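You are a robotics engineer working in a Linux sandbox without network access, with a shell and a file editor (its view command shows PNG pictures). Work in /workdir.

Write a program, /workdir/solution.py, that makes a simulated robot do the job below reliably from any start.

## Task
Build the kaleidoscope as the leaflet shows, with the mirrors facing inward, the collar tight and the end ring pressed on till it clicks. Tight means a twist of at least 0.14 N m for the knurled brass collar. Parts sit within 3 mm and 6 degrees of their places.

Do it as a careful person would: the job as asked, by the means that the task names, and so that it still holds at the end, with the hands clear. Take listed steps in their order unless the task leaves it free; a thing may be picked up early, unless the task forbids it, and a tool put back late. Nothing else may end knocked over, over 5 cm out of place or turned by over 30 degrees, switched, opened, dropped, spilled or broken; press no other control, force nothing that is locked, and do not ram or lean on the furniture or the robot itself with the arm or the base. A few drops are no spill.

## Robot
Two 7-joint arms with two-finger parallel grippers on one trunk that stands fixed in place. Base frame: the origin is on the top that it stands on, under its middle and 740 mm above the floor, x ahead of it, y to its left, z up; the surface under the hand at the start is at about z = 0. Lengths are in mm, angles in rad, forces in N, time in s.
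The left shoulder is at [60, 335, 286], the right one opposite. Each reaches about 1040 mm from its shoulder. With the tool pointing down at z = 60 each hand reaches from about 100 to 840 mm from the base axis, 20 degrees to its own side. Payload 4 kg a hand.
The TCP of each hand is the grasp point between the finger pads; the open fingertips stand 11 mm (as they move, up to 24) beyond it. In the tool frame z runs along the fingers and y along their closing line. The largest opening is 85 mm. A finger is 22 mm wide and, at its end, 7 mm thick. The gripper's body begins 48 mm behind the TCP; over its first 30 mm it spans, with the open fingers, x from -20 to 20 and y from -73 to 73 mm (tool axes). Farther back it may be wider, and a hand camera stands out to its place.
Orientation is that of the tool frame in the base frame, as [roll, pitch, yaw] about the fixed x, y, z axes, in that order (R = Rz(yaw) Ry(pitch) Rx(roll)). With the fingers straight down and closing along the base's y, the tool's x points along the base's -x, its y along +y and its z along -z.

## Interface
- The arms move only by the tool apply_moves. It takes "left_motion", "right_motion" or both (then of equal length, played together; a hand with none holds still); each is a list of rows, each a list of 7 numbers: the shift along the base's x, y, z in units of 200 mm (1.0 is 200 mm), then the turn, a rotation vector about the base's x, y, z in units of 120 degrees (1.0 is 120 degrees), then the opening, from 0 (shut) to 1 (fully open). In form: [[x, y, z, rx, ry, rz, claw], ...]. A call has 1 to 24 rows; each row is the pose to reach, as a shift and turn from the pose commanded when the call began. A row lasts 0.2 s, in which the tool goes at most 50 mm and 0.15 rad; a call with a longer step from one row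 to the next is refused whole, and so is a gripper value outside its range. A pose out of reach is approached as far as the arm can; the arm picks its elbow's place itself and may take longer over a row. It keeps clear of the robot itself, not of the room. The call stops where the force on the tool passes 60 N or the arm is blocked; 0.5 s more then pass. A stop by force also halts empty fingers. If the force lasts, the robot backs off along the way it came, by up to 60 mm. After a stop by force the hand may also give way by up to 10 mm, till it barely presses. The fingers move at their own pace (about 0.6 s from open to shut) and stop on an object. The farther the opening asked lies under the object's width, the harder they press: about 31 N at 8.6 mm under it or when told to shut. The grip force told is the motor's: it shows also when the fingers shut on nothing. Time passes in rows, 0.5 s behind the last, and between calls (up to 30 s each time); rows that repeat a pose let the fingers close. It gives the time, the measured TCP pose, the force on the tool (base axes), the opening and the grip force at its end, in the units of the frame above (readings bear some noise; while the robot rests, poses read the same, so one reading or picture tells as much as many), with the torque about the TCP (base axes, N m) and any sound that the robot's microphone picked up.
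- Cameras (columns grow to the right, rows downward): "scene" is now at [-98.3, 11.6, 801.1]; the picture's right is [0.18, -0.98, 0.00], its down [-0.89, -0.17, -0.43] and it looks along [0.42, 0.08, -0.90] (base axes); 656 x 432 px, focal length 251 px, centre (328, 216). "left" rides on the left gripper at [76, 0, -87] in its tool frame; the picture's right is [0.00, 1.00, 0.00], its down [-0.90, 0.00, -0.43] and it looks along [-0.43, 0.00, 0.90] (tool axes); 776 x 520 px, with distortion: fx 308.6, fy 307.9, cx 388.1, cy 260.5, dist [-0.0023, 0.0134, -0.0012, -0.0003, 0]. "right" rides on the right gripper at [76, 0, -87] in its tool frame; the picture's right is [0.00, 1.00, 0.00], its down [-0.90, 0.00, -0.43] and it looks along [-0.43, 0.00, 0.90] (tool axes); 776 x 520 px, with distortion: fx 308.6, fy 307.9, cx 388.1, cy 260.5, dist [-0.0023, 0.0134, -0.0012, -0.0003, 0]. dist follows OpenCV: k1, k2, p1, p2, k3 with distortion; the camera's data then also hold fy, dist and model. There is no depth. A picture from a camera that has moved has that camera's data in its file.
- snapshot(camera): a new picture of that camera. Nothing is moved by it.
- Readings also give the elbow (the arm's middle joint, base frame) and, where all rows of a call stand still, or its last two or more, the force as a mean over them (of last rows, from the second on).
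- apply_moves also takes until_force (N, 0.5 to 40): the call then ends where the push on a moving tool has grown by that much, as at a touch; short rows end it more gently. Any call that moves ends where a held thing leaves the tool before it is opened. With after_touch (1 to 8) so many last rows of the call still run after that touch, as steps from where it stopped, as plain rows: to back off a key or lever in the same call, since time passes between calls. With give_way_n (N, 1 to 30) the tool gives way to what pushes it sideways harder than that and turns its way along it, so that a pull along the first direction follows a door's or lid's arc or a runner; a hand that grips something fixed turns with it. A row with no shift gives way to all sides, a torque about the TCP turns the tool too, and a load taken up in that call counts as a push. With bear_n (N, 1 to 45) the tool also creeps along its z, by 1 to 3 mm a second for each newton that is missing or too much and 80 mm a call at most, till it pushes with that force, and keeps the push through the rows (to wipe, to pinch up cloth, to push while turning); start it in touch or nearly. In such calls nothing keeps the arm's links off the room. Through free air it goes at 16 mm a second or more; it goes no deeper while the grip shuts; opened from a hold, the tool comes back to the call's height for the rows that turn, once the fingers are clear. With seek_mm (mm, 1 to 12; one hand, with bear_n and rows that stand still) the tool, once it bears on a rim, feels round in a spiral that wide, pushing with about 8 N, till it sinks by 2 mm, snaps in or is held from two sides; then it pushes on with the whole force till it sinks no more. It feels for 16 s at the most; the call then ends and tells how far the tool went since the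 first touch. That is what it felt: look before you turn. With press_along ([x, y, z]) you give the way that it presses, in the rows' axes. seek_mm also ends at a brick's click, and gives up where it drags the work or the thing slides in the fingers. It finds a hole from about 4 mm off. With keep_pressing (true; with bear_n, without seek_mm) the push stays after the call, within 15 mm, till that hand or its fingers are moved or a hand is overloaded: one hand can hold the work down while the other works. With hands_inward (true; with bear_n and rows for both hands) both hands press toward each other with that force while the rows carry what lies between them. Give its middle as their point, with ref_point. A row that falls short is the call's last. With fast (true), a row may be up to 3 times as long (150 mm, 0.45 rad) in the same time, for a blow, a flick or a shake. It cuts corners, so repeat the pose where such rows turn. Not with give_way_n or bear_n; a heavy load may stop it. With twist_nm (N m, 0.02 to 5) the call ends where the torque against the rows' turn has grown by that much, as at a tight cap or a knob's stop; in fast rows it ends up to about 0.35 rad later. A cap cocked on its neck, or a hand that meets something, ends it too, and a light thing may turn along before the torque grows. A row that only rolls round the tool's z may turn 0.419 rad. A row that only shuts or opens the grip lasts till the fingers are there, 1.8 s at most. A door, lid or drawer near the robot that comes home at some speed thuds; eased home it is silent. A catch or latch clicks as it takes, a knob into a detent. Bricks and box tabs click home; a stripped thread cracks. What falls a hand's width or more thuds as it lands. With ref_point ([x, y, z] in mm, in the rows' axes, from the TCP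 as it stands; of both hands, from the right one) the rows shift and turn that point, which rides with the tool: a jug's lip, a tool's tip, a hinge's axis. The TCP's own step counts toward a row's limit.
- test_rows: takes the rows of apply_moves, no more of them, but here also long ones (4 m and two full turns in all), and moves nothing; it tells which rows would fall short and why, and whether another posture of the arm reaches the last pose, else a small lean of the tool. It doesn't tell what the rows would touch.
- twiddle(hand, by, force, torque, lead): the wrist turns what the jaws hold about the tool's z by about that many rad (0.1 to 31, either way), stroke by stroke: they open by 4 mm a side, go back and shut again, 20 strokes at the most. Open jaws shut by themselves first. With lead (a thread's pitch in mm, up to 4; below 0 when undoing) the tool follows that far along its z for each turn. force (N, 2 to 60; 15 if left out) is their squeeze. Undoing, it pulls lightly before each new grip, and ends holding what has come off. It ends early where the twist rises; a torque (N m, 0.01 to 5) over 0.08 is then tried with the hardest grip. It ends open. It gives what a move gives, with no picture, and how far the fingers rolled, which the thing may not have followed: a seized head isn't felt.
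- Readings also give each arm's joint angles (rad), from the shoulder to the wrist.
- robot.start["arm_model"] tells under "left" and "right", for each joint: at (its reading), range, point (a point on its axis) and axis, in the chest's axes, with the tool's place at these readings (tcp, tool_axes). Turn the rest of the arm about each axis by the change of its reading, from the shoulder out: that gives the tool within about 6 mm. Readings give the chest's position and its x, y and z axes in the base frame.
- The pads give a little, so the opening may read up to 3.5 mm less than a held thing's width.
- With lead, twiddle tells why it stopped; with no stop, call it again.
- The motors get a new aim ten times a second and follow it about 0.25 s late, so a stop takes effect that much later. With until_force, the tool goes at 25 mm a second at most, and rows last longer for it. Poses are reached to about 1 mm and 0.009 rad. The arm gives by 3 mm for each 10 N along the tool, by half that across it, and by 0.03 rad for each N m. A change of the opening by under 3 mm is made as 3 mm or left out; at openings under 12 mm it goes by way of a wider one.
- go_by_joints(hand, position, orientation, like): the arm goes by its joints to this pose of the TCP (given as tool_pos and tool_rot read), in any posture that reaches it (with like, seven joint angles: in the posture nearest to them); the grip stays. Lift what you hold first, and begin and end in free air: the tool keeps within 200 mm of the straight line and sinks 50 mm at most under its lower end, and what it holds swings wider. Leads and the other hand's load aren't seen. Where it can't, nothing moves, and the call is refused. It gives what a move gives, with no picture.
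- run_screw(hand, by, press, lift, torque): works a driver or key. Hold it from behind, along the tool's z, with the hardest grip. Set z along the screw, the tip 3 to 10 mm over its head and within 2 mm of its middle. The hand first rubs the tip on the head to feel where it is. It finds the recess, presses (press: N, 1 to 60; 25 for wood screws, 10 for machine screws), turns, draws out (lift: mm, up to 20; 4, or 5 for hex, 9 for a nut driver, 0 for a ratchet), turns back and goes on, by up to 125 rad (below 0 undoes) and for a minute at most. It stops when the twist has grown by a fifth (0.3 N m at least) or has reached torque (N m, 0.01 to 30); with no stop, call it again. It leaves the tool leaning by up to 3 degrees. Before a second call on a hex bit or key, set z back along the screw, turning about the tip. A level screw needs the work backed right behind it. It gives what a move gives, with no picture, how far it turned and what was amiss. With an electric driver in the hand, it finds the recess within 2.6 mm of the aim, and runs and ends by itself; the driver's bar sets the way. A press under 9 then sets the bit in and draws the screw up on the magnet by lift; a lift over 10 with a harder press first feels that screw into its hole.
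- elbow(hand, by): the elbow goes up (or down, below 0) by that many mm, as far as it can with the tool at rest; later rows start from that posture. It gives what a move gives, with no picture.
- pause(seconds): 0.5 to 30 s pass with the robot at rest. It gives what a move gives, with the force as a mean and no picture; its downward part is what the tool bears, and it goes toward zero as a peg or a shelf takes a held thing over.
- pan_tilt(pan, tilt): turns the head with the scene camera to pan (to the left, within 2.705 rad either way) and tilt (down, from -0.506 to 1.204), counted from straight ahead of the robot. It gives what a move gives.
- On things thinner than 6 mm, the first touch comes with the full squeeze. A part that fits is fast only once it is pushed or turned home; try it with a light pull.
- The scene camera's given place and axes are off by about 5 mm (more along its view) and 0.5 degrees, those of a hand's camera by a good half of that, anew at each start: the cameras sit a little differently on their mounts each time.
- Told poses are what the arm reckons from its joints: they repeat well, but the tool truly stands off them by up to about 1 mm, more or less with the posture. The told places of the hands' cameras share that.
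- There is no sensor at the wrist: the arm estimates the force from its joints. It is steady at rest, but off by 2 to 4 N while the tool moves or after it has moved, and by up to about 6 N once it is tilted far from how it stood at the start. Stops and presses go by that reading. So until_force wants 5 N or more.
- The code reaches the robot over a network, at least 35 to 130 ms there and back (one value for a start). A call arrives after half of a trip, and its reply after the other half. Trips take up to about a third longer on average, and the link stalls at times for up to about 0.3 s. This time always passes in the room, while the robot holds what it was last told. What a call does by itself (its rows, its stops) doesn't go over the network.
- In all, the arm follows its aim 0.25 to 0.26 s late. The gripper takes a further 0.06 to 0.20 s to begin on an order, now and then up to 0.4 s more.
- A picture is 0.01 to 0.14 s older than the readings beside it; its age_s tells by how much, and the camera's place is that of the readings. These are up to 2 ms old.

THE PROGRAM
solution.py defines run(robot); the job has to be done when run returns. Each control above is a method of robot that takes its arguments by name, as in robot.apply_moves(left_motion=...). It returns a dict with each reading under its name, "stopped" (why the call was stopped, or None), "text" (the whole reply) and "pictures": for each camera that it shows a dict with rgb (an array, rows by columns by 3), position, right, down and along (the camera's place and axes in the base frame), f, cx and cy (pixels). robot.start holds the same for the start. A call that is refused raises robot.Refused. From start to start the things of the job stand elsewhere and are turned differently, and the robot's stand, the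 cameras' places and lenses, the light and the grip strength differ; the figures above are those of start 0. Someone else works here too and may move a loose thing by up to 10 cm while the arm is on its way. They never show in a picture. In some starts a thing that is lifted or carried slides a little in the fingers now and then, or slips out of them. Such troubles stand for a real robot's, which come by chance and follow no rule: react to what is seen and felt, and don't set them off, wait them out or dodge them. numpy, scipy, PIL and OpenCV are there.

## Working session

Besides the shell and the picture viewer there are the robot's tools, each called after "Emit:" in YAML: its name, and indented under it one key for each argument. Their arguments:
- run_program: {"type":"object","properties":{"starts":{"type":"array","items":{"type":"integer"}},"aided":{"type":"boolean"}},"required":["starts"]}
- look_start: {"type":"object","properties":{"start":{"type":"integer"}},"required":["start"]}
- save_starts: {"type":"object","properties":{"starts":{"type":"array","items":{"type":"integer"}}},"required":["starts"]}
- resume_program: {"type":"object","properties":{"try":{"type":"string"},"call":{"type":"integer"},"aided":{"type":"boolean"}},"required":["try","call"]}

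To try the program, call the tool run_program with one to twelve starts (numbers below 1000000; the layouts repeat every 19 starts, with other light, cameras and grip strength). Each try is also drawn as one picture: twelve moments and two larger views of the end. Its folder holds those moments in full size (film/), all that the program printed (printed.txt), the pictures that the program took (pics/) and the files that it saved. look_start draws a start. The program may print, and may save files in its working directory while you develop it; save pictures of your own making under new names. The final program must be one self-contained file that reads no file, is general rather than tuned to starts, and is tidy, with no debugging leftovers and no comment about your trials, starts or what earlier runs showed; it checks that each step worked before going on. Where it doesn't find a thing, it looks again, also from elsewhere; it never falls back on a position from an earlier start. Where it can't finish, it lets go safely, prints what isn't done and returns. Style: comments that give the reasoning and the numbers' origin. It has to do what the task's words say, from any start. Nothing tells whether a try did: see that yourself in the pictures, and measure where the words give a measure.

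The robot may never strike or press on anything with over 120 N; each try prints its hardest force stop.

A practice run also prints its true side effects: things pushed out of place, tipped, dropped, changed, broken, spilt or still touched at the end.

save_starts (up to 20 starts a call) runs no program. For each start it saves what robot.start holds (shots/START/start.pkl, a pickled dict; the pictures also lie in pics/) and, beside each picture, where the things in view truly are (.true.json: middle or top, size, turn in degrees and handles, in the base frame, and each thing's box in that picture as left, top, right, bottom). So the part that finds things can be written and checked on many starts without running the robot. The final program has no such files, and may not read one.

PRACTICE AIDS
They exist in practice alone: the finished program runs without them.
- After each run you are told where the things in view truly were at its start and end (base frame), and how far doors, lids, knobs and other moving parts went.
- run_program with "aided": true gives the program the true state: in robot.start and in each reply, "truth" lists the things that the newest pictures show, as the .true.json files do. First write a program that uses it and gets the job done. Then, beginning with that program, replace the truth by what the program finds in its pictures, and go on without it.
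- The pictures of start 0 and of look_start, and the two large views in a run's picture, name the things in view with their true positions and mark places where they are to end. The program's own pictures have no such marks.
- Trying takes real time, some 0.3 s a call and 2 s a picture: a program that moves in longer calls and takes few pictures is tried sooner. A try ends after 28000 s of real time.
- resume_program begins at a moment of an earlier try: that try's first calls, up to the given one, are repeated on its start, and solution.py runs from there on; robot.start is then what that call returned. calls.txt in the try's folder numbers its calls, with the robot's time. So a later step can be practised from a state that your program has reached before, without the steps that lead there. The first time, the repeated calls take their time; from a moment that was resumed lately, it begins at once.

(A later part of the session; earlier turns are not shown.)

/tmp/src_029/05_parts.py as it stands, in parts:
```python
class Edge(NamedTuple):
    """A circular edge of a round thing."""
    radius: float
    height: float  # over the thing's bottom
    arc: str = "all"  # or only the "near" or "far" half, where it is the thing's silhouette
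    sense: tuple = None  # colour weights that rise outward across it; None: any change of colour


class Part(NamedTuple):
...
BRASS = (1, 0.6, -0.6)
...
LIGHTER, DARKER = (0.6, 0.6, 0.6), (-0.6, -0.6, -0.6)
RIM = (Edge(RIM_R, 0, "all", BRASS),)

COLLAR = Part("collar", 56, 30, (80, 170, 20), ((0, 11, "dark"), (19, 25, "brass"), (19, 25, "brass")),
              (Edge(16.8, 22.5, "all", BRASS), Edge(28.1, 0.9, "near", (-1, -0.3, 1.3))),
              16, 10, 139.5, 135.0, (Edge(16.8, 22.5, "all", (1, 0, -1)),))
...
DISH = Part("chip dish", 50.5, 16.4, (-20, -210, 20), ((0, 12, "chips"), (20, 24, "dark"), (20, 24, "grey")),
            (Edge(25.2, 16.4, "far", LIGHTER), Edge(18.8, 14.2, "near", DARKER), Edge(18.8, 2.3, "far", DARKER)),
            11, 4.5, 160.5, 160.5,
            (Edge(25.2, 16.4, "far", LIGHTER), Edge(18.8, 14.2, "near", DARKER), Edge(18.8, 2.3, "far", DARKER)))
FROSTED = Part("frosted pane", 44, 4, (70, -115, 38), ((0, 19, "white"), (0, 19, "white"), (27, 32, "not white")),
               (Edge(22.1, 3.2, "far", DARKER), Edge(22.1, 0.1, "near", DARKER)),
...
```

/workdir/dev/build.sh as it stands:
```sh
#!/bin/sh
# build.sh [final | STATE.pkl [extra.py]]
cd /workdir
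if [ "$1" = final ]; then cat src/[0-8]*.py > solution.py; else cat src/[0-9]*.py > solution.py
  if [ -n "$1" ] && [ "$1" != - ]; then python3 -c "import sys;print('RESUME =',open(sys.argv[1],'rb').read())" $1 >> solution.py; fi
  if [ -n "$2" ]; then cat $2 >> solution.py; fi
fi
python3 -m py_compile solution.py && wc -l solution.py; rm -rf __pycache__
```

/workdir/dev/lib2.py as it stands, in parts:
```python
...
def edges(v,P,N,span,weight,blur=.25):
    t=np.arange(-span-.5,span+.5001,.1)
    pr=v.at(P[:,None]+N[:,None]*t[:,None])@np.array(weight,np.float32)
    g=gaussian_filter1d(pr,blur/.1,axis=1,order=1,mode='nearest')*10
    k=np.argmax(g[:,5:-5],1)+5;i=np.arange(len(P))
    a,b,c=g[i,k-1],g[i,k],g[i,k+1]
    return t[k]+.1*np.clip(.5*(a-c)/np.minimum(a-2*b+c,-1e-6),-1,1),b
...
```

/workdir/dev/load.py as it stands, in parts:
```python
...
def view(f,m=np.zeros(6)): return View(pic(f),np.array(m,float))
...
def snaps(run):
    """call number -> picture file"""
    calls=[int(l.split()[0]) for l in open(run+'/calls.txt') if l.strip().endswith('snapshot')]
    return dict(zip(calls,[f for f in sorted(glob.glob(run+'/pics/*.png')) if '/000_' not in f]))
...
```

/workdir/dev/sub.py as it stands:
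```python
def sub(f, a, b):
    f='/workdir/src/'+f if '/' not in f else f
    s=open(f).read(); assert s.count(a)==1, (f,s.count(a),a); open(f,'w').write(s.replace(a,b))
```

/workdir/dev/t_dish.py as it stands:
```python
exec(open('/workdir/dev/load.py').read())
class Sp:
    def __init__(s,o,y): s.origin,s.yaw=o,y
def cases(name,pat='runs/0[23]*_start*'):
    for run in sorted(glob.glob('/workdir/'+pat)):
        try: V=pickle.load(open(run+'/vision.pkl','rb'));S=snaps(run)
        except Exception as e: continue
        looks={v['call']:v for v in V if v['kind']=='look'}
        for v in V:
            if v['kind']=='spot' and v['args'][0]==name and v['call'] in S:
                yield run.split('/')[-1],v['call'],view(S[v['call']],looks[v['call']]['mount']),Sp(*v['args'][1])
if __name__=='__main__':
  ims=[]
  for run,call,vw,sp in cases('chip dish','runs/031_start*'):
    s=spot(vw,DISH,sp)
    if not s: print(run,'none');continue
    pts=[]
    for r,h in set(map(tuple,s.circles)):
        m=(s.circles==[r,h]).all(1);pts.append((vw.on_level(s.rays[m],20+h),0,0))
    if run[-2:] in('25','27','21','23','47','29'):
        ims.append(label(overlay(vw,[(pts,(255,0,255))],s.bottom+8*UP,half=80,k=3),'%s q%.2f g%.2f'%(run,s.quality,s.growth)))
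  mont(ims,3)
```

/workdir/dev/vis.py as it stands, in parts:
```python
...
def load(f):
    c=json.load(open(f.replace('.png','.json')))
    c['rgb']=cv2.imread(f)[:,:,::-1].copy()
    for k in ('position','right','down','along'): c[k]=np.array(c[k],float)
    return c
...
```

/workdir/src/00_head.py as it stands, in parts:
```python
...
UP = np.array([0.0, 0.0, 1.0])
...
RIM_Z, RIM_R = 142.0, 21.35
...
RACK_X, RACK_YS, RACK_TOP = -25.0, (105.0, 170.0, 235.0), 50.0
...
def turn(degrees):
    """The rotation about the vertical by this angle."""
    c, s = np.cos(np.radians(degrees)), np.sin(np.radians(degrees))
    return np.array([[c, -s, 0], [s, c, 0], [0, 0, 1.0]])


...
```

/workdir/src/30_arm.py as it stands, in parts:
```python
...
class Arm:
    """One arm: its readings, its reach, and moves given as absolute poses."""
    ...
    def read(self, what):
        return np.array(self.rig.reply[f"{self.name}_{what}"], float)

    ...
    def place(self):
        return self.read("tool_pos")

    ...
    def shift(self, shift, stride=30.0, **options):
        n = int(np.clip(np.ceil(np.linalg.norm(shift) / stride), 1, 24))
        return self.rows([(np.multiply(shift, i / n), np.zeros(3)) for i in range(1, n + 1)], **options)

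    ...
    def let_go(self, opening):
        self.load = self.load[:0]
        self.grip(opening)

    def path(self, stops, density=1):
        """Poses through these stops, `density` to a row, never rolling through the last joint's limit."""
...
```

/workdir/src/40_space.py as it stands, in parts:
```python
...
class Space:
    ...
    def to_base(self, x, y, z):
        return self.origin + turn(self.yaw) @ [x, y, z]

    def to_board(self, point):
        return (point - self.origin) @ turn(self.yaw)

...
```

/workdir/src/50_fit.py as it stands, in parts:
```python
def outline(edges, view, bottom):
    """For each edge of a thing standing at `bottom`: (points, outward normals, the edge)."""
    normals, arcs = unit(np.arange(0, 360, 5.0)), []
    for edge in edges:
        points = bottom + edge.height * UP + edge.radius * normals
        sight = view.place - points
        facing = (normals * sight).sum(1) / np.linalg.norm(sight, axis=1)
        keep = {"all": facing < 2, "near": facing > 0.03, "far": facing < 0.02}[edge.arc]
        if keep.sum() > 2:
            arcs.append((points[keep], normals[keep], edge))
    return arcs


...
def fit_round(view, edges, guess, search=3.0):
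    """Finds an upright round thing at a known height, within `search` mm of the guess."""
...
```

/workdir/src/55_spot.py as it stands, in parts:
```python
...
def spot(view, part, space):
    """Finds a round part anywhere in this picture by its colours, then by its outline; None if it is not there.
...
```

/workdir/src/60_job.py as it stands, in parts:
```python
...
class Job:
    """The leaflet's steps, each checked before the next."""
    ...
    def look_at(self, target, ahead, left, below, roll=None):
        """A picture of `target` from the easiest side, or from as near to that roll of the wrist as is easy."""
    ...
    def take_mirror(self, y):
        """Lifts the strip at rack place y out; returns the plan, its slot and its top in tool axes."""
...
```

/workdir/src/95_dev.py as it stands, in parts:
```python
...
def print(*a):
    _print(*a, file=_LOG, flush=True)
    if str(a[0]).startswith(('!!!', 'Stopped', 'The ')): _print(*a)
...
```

View /tmp/m.png

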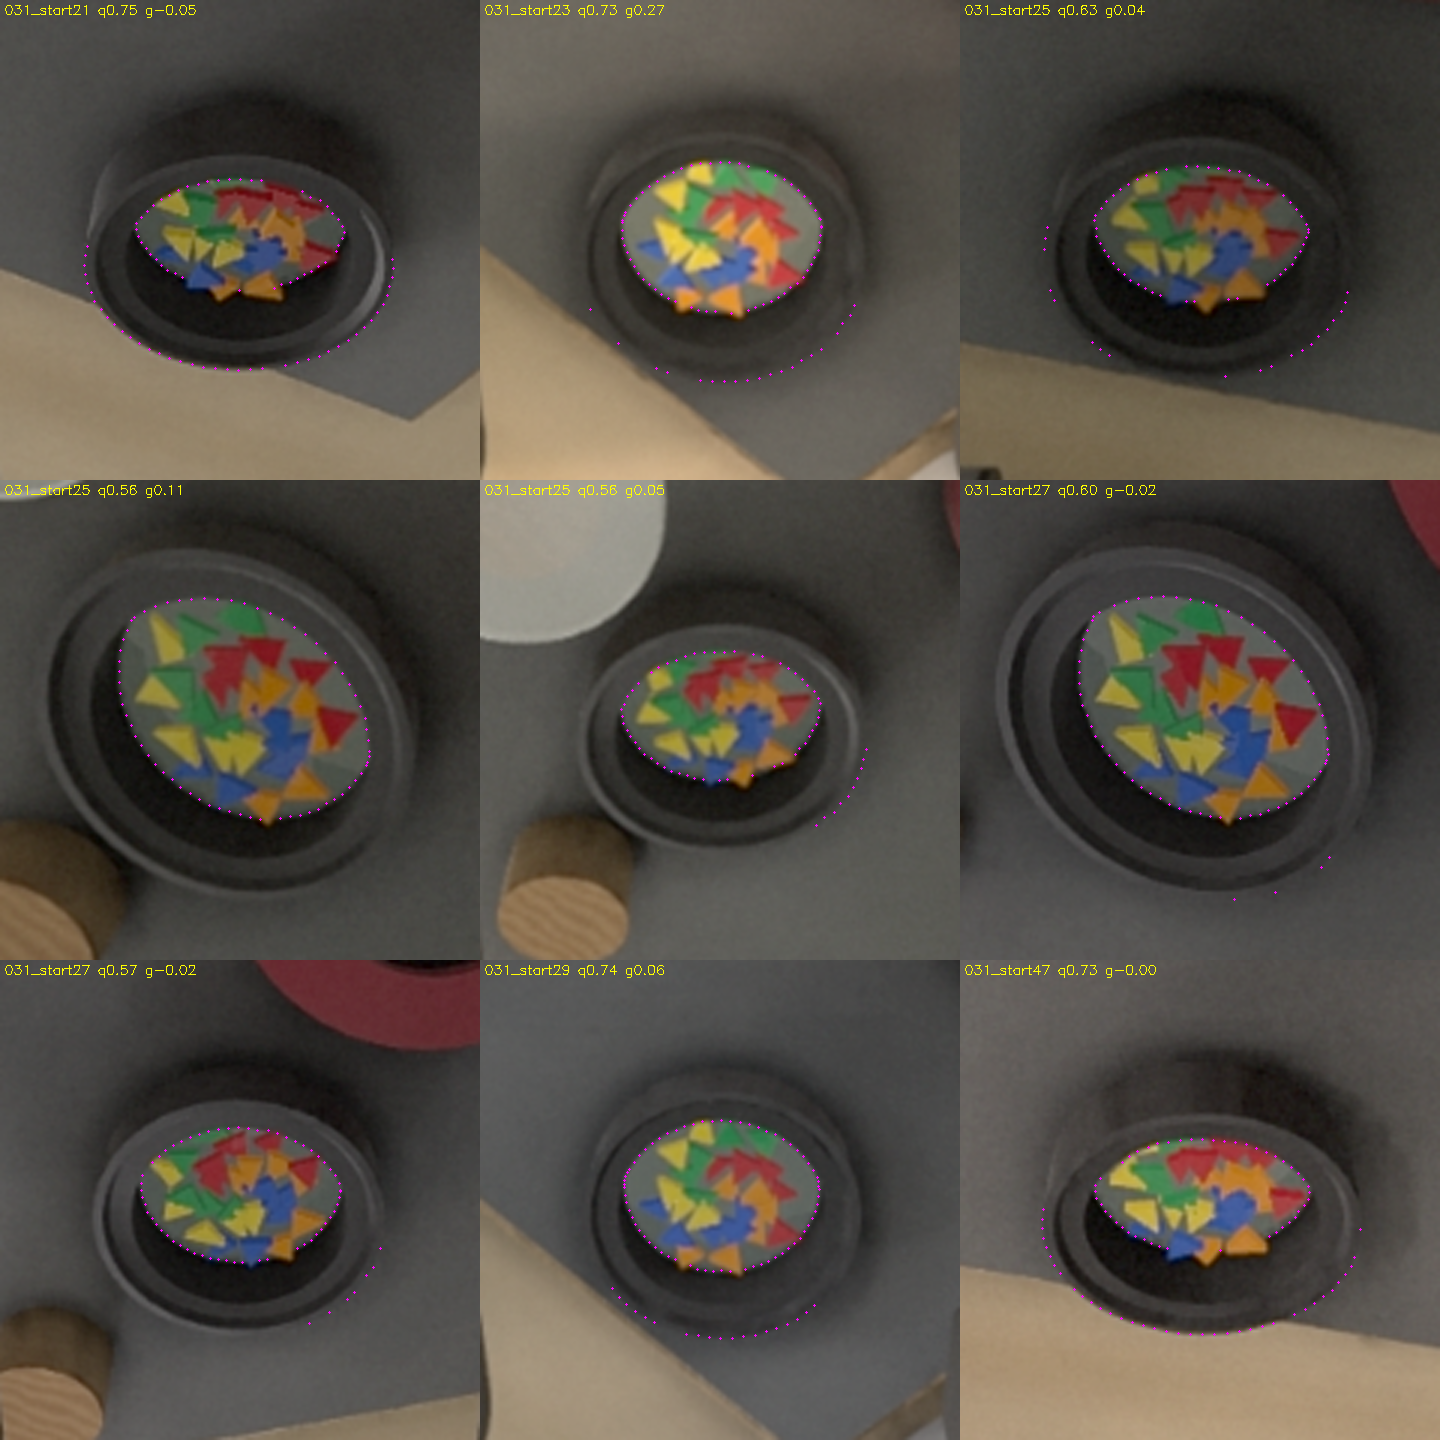

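```bash
cd /workdir && cat > dev/t_dish2.py <<'E'
__name__='x';exec(open('/workdir/dev/t_dish.py').read())
D2=DISH._replace(edges=DISH.edges[1:])
for run,call,vw,sp in cases('chip dish'):
    a,b=spot(vw,DISH,sp),spot(vw,D2,sp)
    f=lambda s:'None' if not s else '%s q%.2f g%+.2f'%(((s.bottom-sp.origin)@turn(sp.yaw))[:2],s.quality,s.growth)
    print(run,f(a),'|',f(b),'' if not(a and b) else 'd %.2f'%np.linalg.norm(a.bottom-b.bottom))
E
python3 dev/t_dish2.py | tail -42
```

```text
029_start11 [ -19.56 -210.29] q0.77 g+0.12 | [ -19.52 -210.26] q0.78 g+0.08 d 0.05
029_start14 None | [  -3.91 -156.45] q0.57 g-0.16 
029_start14 [  -3.54 -156.74] q0.56 g+0.14 | [  -3.54 -156.74] q1.00 g+0.14 d 0.00
029_start14 [  -4.22 -156.8 ] q0.57 g-0.02 | [  -4.23 -156.75] q0.60 g-0.03 d 0.05
029_start14 [  -4.07 -156.75] q0.62 g-0.05 | [  -4.06 -156.75] q0.65 g-0.05 d 0.01
029_start14 [  -3.8 -156.7] q0.65 g-0.10 | [  -3.8  -156.73] q0.65 g-0.08 d 0.03
029_start14 [  -4.1  -156.74] q0.60 g-0.04 | [  -4.1  -156.73] q0.65 g-0.05 d 0.01
029_start17 [ -20.59 -210.51] q0.74 g+0.02 | [ -20.56 -210.5 ] q0.61 g-0.01 d 0.03
029_start20 [ -20.06 -209.87] q0.71 g+0.13 | [ -20.06 -209.9 ] q0.90 g+0.14 d 0.03
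029_start4 [ -20.6  -210.14] q0.72 g+0.01 | [ -20.58 -210.13] q0.86 g-0.00 d 0.03
029_start40 [ -20.85 -210.28] q0.71 g+0.12 | [ -20.82 -210.21] q0.58 g+0.06 d 0.07
029_start6 [ -20.   -209.73] q0.77 g+0.05 | [ -19.99 -209.69] q0.78 g+0.03 d 0.04
029_start7 [ -21.13 -209.54] q0.75 g+0.21 | [ -21.13 -209.53] q0.89 g+0.21 d 0.01
029_start8 [ -19.65 -209.48] q0.76 g-0.00 | [ -19.63 -209.46] q0.82 g-0.02 d 0.03
029_start9 [ -21.46 -210.08] q0.74 g-0.02 | [ -21.5  -210.06] q0.60 g-0.02 d 0.04
030_start12 [ -20.29 -209.83] q0.68 g+0.16 | [ -20.28 -209.81] q0.90 g+0.15 d 0.03
030_start13 [ -19.3  -210.86] q0.69 g+0.13 | [ -19.3  -210.85] q0.86 g+0.12 d 0.01
030_start14 [ -19.76 -210.46] q0.70 g+0.04 | [ -19.78 -210.45] q0.64 g+0.05 d 0.02
030_start16 [ -20.67 -209.91] q0.74 g+0.13 | [ -20.65 -209.87] q0.88 g+0.10 d 0.05
030_start18 [ -20.54 -209.94] q0.76 g+0.12 | [ -20.53 -209.95] q0.82 g+0.11 d 0.02
030_start19 [ -19.7  -209.73] q0.70 g+0.24 | [ -19.71 -209.74] q0.90 g+0.24 d 0.01
030_start2 [ -20.55 -210.82] q0.71 g+0.07 | [ -20.64 -210.78] q0.61 g+0.06 d 0.10
030_start21 [ -19.37 -209.44] q0.78 g+0.09 | [ -19.41 -209.53] q0.69 g+0.02 d 0.11
030_start22 [ -19.76 -209.87] q0.77 g+0.10 | [ -19.76 -209.87] q0.90 g+0.10 d 0.01
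030_start28 [ -20.98 -210.31] q0.76 g+0.02 | [ -20.92 -210.28] q0.62 g-0.02 d 0.07
030_start33 [ -19.82 -209.9 ] q0.76 g+0.08 | [ -19.87 -209.96] q0.71 g+0.02 d 0.08
030_start36 [ -21.7  -210.02] q0.82 g+0.12 | [ -21.72 -210.02] q0.72 g+0.13 d 0.02
031_start21 [ -21.22 -209.81] q0.75 g-0.05 | [ -21.22 -209.81] q0.60 g-0.05 d 0.00
031_start23 [ -20.47 -211.62] q0.73 g+0.27 | [ -20.47 -211.58] q0.90 g+0.25 d 0.04
031_start24 [ -20.48 -210.12] q0.79 g+0.12 | [ -20.45 -210.08] q0.82 g+0.08 d 0.05
031_start25 [ -13.05 -199.43] q0.63 g+0.04 | [ -13.06 -199.44] q0.74 g+0.04 d 0.02
031_start25 [  22.98 -145.54] q0.56 g+0.11 | [  22.98 -145.54] q0.93 g+0.11 d 0.00
031_start25 [  23.1  -145.75] q0.56 g+0.05 | [  23.11 -145.75] q0.75 g+0.04 d 0.00
031_start26 [ -20.73 -210.01] q0.63 g+0.14 | [ -20.75 -210.02] q0.83 g+0.15 d 0.02
031_start27 [  13.75 -166.7 ] q0.60 g-0.02 | [  13.76 -166.7 ] q0.94 g-0.02 d 0.00
031_start27 [  13.46 -166.22] q0.57 g-0.02 | [  13.47 -166.2 ] q0.82 g-0.03 d 0.02
031_start29 [ -19.68 -209.37] q0.74 g+0.06 | [ -19.69 -209.35] q0.93 g+0.06 d 0.02
031_start33 [ -20.28 -210.27] q0.76 g-0.05 | [ -20.33 -210.3 ] q0.62 g-0.02 d 0.06
031_start47 [ -21.09 -209.98] q0.73 g-0.00 | [ -21.11 -209.97] q0.64 g-0.00 d 0.03
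031_start52 [ -19.49 -210.53] q0.70 g+0.17 | [ -19.53 -210.53] q0.85 g+0.16 d 0.04
031_start53 [ -19.89 -210.04] q0.68 g-0.02 | [ -19.94 -210.03] q0.60 g-0.01 d 0.06
031_start55 [ -22.03 -209.94] q0.75 g+0.07 | [ -22.   -209.91] q0.64 g+0.02 d 0.05
```

```bash
cd /workdir && python3 - <<'E'
import sys;sys.path.insert(0,'dev')
from sub import sub
sub('src/05_parts.py','''    sense: tuple = None  # colour weights that rise outward across it; None: any change of colour
''','''    sense: tuple = None  # colour weights that rise outward across it; None: any change of colour
    bore: float = None  # for the end of a bore, its other end's height: it shows only through that end
''')
sub('src/05_parts.py','''            (Edge(25.2, 16.4, "far", LIGHTER), Edge(18.8, 14.2, "near", DARKER), Edge(18.8, 2.3, "far", DARKER)),
            11, 4.5, 160.5, 160.5,
            (Edge(25.2, 16.4, "far", LIGHTER), Edge(18.8, 14.2, "near", DARKER), Edge(18.8, 2.3, "far", DARKER)))
''','''            WINDOW, 11, 4.5, 160.5, 160.5, WINDOW + (Edge(25.2, 16.4, "far", LIGHTER),))
''')
sub('src/05_parts.py','''RIM = (Edge(RIM_R, 0, "all", BRASS),)
''','''RIM = (Edge(RIM_R, 0, "all", BRASS),)
# The dish is as dark as the mat, so there only its glass floor, seen through its bore, shows where it is.
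WINDOW = (Edge(18.8, 14.2, "near", DARKER, 2.3), Edge(18.8, 2.3, "far", DARKER, 14.2))
''')
sub('src/50_fit.py','''[edge.arc]
''','''[edge.arc]
        if edge.bore:
            passing = points - bottom + sight * (edge.bore - edge.height) / sight[:, 2:]
            keep &= np.linalg.norm(passing[:, :2], axis=1) < edge.radius
''')
E
cat > dev/t_dish2.py <<'E'
__name__='x';exec(open('/workdir/dev/t_dish.py').read())
OLD=(Edge(25.2, 16.4, "far", LIGHTER), Edge(18.8, 14.2, "near", DARKER), Edge(18.8, 2.3, "far", DARKER))
D2=DISH._replace(edges=OLD)
r=[]
for run,call,vw,sp in cases('chip dish'):
    a,b=spot(vw,D2,sp),spot(vw,DISH,sp)
    r.append((a.quality if a else 0,b.quality if b else 0,b.growth if b else 0,np.linalg.norm(a.bottom-b.bottom) if a and b else -1))
print(np.array(r).T)
# false alarms: look for the dish in pictures taken after it has left the board
fa=[]
for name in ('frosted pane','end ring'):
  for run,call,vw,sp in cases(name,'runs/03*_start*'):
    s=spot(vw,DISH,sp)
    if s: fa.append((run,name,((s.bottom-sp.origin)@turn(sp.yaw)).round(),round(s.quality,2),round(s.growth,2)))
print('false',fa)
r=[]
for run in sorted(glob.glob('/workdir/runs/03*_start*')):
    V=pickle.load(open(run+'/vision.pkl','rb'));S=snaps(run);looks={v['call']:v for v in V if v['kind']=='look'}
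    for v in V:
        if v['kind']=='fit_round' and v['args'][0][0][0]==25.2 and v['args'][1][2]>100:
            vw=view(S[v['call']],looks[v['call']]['mount']);a,b=fit_round(vw,OLD,v['args'][1],4),fit_round(vw,DISH.seated,v['args'][1],4)
            r.append((a.quality,b.quality,b.growth,np.linalg.norm(a.bottom-b.bottom)))
print(np.array(r).T)
E
python3 dev/t_dish2.py
```

```text
Traceback (most recent call last):
  File "/workdir/dev/t_dish2.py", line 6, in <module>
    a,b=spot(vw,D2,sp),spot(vw,DISH,sp)
                       ~~~~^^^^^^^^^^^^
  File "<string>", line 812, in spot
  File "<string>", line 730, in fit_round
  File "<string>", line 703, in best_shift
ValueError: need at least one array to concatenate
```

```bash
cd /workdir && python3 - <<'E'
import sys;sys.path.insert(0,'dev')
from sub import sub
sub('src/50_fit.py','''            keep &= np.linalg.norm(passing[:, :2], axis=1) < edge.radius
''','''            # However flat the view, a sixth of the circle has to be found.
            off = np.linalg.norm(passing[:, :2], axis=1)
            keep &= off < max(edge.radius, np.percentile(off, 17))
''')
E
python3 dev/t_dish2.py
```

```text
[[ 0.76  0.75  0.8   0.74  0.76  0.77  0.    0.56  0.57  0.62  0.65  0.6   0.74  0.71  0.72  0.71  0.77  0.75  0.76  0.74  0.68  0.69  0.7   0.74  0.76  0.7   0.71
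   0.78  0.77  0.76  0.76  0.82  0.75  0.73  0.79  0.63  0.56  0.56  0.63  0.6   0.57  0.74  0.76  0.73  0.7   0.68  0.75]
 [ 0.76  0.95  0.81  0.9   0.95  0.9   0.75  1.    0.72  0.78  0.74  0.76  0.68  0.95  0.91  0.71  0.87  0.94  0.9   0.7   0.97  0.92  0.76  0.92  0.9   0.94  0.74
   0.84  0.94  0.76  0.86  0.84  0.76  0.94  0.92  0.84  0.98  0.89  0.89  0.98  0.94  0.97  0.76  0.79  0.92  0.74  0.76]
 [ 0.02  0.1  -0.02  0.16  0.1   0.09 -0.16  0.14 -0.03 -0.04 -0.06 -0.04  0.    0.15  0.01  0.07  0.04  0.21 -0.01 -0.01  0.15  0.13  0.05  0.1   0.12  0.25  0.08
   0.02  0.11 -0.01  0.03  0.14 -0.04  0.26  0.09  0.04  0.11  0.05  0.16 -0.02 -0.02  0.07 -0.01  0.    0.17 -0.    0.03]
 [ 0.06  0.03  0.02  0.03  0.03  0.04 -1.    0.    0.06  0.01  0.02  0.01  0.02  0.03  0.03  0.06  0.04  0.01  0.03  0.05  0.02  0.01  0.02  0.05  0.02  0.01  0.1
   0.1   0.01  0.07  0.08  0.02  0.01  0.04  0.04  0.01  0.    0.01  0.02  0.    0.02  0.02  0.06  0.02  0.05  0.06  0.04]]
false []
[[ 0.95  0.99  0.98  0.98  0.98  1.    0.96  0.98  0.98  0.99  0.93  0.95  0.84  0.97  0.93  0.97  0.98  0.96  0.99  0.94  0.91  0.98  1.    1.    0.94  1.    0.93
   0.98  0.95  1.    0.91  0.96  0.97  1.    0.92  0.97  0.98  0.99  0.94  0.97  0.91  0.93  0.89  1.    0.94  0.99]
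 [ 0.95  0.99  0.97  0.98  0.99  1.    0.97  0.98  0.97  0.99  0.93  0.96  0.83  0.98  0.93  0.97  0.98  0.96  0.99  0.94  0.91  0.98  1.    1.    0.94  1.    0.93
   0.98  0.97  1.    0.91  0.95  0.97  1.    0.93  0.97  0.98  1.    0.94  0.97  0.91  0.93  0.88  1.    0.94  0.99]
 [ 0.13  0.1   0.19  0.14  0.12  0.12  0.03  0.06  0.1   0.07  0.18  0.19  0.18  0.19  0.1   0.1   0.13  0.07  0.07  0.09  0.11  0.09  0.04  0.02  0.23  0.22  0.17
   0.17  0.08  0.1   0.12  0.14  0.01 -0.01  0.07  0.05 -0.01  0.    0.1   0.05  0.17  0.16  0.04  0.08 -0.    0.  ]
 [ 0.01  0.    0.    0.01  0.    0.    0.    0.    0.    0.01  0.    0.01  0.    0.    0.    0.    0.    0.    0.    0.    0.01  0.    0.    0.    0.    0.    0.
   0.    0.    0.    0.01  0.    0.    0.    0.    0.01  0.01  0.    0.    0.    0.01  0.    0.    0.    0.    0.  ]]
```

```bash
cd /workdir && for s in 33 47; do echo == $s; grep -B5 -A12 'MISS' runs/031_start$s/log.txt | sed -E 's/ roll.* F \[/ F [/' | cut -c1-200 | grep -v plan_mirror; done; echo; awk '/=== step 9/{p=1} p' runs/031_start21/log.txt | sed -E 's/ roll.* F \[/ F [/' | cut -c1-330
```

```text
== 33
#76 L t126 n9 uf6 [ 270.2 -129.7   45.5] az-105.0 tl0.0 F [-0.9, 0.0, 0.5] w 72.5
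    settle #76 err [ 0.42 -0.23 -0.26] 
#77 L t128 n1 [ 269.8 -129.5   45.7] az-105.0 tl0.0 F [-0.5, -0.1, 0.8] w 55.5
#78 L t129 n3 [ 269.8 -129.6   91.5] az-105.1 tl0.2 F [-1.1, 1.1, -1.5] w 11.1 stopped in row 3 (left hand): the held thing left the tool; the commanded pose is now the measured one
#79 L t130 n1 [ 269.9 -129.9   91.8] az-105.1 tl0.2 F [-1.2, 1.1, -2.3] w 65.9
!!! MISS #79 it slipped out of the fingers
#80 L t132 n5 [ 269.9 -129.7  229.8] az-105.1 tl0.3 F [-1.3, 0.5, -1.3] w 65.9
    plan_part collar cost 10 left tilt 0 pick 255 put 75 
#81 L t134 n4 [ 270.1 -129.9   90.6] az-105.0 tl0.2 F [-1.3, -0.3, -0.2] w 72.2
#82 snap left
    spot collar [ 270.3  -128.72   20.  ] q0.94 g0.07 board [ 80.12 170.36  20.  ] 
#83 L t136 n9 uf6 [ 269.6 -128.9   45.9] az-105.1 tl0.2 F [-0.6, 1.5, 0.1] w 72.2
    settle #85 err [-0.45 -0.22  0.24] 
#86 L t140 n1 [ 270.2 -128.3   46.3] az-105.1 tl-0.2 F [-0.9, 0.5, -0.3] w 55.1
#87 L t141 n3 [ 269.7 -128.1   90.5] az-105.1 tl-0.3 F [-2.2, 1.6, -1.8] w 55.1
#88 L t146 n22 [ 208.1 -245.2  196. ] az-269.6 tl0.2 F [1.1, -1.0, -2.0] w 55.1
#89 L t147 n2 [ 202.  -256.7  205.5] az75.2 tl-0.1 F [0.1, 1.1, -2.7] w 55.1
#90 snap left
== 47
    settle #86 err [-0.41 -0.46  0.14] 
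#87 L t149 n1 [ 268.7 -130.1   46.1] az-104.7 tl0.2 F [-2.8, -1.1, 0.1] w 55.6
#88 L t150 n3 [ 269.1 -130.6   90.9] az-104.7 tl0.1 F [-3.5, -0.4, -2.3] w 55.6
#89 L t152 n22 [ 248.2 -168.   125.3] az-159.4 tl-0.1 F [-3.0, -1.8, 0.0] w 0.0 stopped in row 8 (left hand): the held thing left the tool; the commanded pose is now the measured one
#90 L t154 n1 [ 248.4 -168.4  125.5] az-159.4 tl-0.0 F [-2.8, 0.2, -0.5] w 66.0
!!! MISS #90 it slipped out of the fingers
#91 L t155 n4 [ 248.3 -168.   230.3] az-159.4 tl-0.1 F [-2.3, -0.4, 0.6] w 66.0
    plan_part collar cost 7 left tilt 0 pick 195 put 75 
#92 L t157 n4 [ 248.6 -168.6   90.4] az-164.8 tl0.3 F [-1.7, -1.5, 0.9] w 72.1
#93 snap left
    spot collar [ 245.17 -137.72   20.  ] q0.99 g-0.16 board [ 56.7  162.33  20.  ] 
    plan_part collar cost 7 left tilt 0 pick 195 put 75 
#94 L t158 n1 [ 245.5 -137.1   91. ] az-164.7 tl-0.2 F [-0.8, 0.5, -0.7] w 72.1
#95 snap left
    spot collar [ 245.62 -137.35   20.  ] q0.97 g-0.17 board [ 57.16 162.69  20.  ] 
#96 L t161 n10 uf6 [ 245.4 -137.6   45.7] az-164.8 tl-0.3 F [-0.5, -1.5, 0.1] w 72.1
    settle #96 err [ 0.23  0.15 -0.06] 
#97 L t163 n1 [ 245.4 -137.5   45.9] az-164.8 tl-0.3 F [-0.2, -1.8, -0.3] w 55.9

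=== step 9 after call 185
    plan_part end ring cost 12 right tilt 0 pick 240 put 315 
#186 R t424 n6 [ 262.1 -509.2   91.4] az-119.3 tl-0.2 F [1.3, 0.6, -0.9] w 73.2
#187 snap right
    spot end ring [ 261.15 -509.24   20.  ] q0.94 g-0.12 board [  69.16 -209.63   20.  ] 
#188 R t427 n9 uf6 [ 261.1 -509.1   46.7] az-119.4 tl-0.2 F [1.7, 0.7, -1.3] w 73.2
    settle #188 err [-0.13 -0.1   0.16] 
#189 R t429 n1 [ 260.5 -509.7   46.8] az-119.4 tl-0.3 F [0.9, 0.1, -1.5] w 56.8
#190 R t430 n3 [ 260.7 -509.5   91.4] az-119.4 tl-0.0 F [1.3, 0.2, -1.2] w 56.8
#191 R t434 n14 [ 222.6 -332.3  230.7] az-44.5 tl-0.3 F [1.4, 0.4, -0.2] w 56.8
#192 R t435 n2 [ 191.8 -300.5  222.2] az-44.6 tl0.3 F [2.1, -0.2, -0.8] w 56.8
    settle #202 err [-0.18  0.06 -0.51] 
#203 R t449 n5 uf8 [ 191.1 -300.6  209.6] az-44.7 tl0.2 F [1.1, 0.8, -1.3] w 56.8
#204 R t452 n24 uf8 [ 190.9 -300.6  202.9] az-44.7 tl0.2 F [1.3, -0.8, -0.3] w 56.8 TOUCH
#205 R t456 n2 [ 191.1 -300.5  195.3] az-44.7 tl-0.0 F [1.6, -1.1, -0.4] w 56.8 the right tool went since the first touch: [-0.2, 0.0, -6.3] stopped in row 2 (right hand): it sank and bears again, or is held from two sides; the commanded pose is now the measured one
#206 R t457 n1 [ 191.  -300.5  195.2] az-44.7 tl-0.0 F [1.4, -0.6, -1.5] w 66.8
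    land_part bottom 168.4 (landing 161.3) 
#207 R t458 n1 [ 190.8 -300.7  222.9] az-44.7 tl-0.0 F [1.2, 0.3, -0.5] w 66.8
#208 R t459 n1 [ 191.2 -300.   216.8] az-44.7 tl-0.1 F [1.7, -0.4, -1.8] w 44.8
    settle #209 err [-0.32  0.34  0.15] 
#210 R t462 n11 uf5 [ 190.7 -299.7  206.2] az-44.7 tl-0.1 F [0.9, 0.8, 0.0] w 44.8 TOUCH
#211 R t465 n10 [ 191.9 -299.5  204.7] az-44.8 tl-0.0 F [-0.8, -1.3, 25.9] w 43.6 heard: snap
#212 R t466 n3 [ 190.2 -300.1  210.9] az-44.8 tl-0.2 F [2.2, -0.1, -0.9] w 45.2 stopped in row 3 (right hand): the held thing left the tool; the commanded pose is now the measured one
#213 R t467 n1 [ 190.1 -299.9  218.1] az-44.8 tl-0.2 F [1.0, -0.1, -2.0] w 45.2
#214 R t469 n3 [ 208.  -331.5  247.1] az-60.0 tl-0.1 F [1.3, 0.9, -0.4] w 45.2
#215 snap right
    fit_round [ 191.15 -299.87  160.  ] q1.00 g-0.01 d [0.52 0.19] 
    lies_in_place end ring True 
The kaleidoscope is built.
#216 R t470 n1 [ 208.  -331.3  246.9] az-60.0 tl-0.1 F [1.4, 0.9, -0.4] w 45.2
#217 R t471 n2 [ 208.3 -330.8  289.8] az-60.0 tl-0.0 F [1.9, -0.8, -1.0] w 45.2
```

```bash
cd /workdir && cp -r src /tmp/src_031 && cat > dev/x_drop.py <<'E'

# experiment: let go of each strip somewhere on its way
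_rows = Arm.rows
_R = np.random.default_rng()
_H = []
def _rows2(self, steps, **o):
    if len(steps) == 9 and len(self.load):
        h = _R.choice([40, 55, 70, 90, 120, 150, 150]); _H.append(h)
        steps = [s for s in steps if s[0][2] < h] + [(h * UP, np.zeros(3))]
    return _rows(self, steps, **o)
Arm.rows = _rows2
def _drop(self, y):
    arm = self.arm
    plan, slot, top = self.take_mirror(y)
    share = 0
    if _H[-1] == 150:
        share = _R.uniform(0.1, 0.6)
        arm.shift((self.space.origin - arm.place) * [share, share, 0])
    arm.let_go(13)
    self.rig.call('pause', seconds=1.5)
    arm.shift(max(0, 260 - arm.place[2]) * UP)
    arm.opening = 85.0
    self.look_at(self.space.to_base(RACK_X, y, 20), 60, 0, 300)
    print('!!! dropped', y, _H[-1], round(share, 2))
    for t in self.rig.reply['truth']:
        if 'mirror' in t['name']: print('!!!   ', self.space.to_board(np.array(t['centre'])).round(), {k: v for k, v in t.items() if k not in ('name', 'centre', 'box', 'size')})
Job.fit_mirror = _drop
Job.fit_part = lambda s, p: None
E
dev/build.sh - dev/x_drop.py
```

```text
1560 solution.py
```

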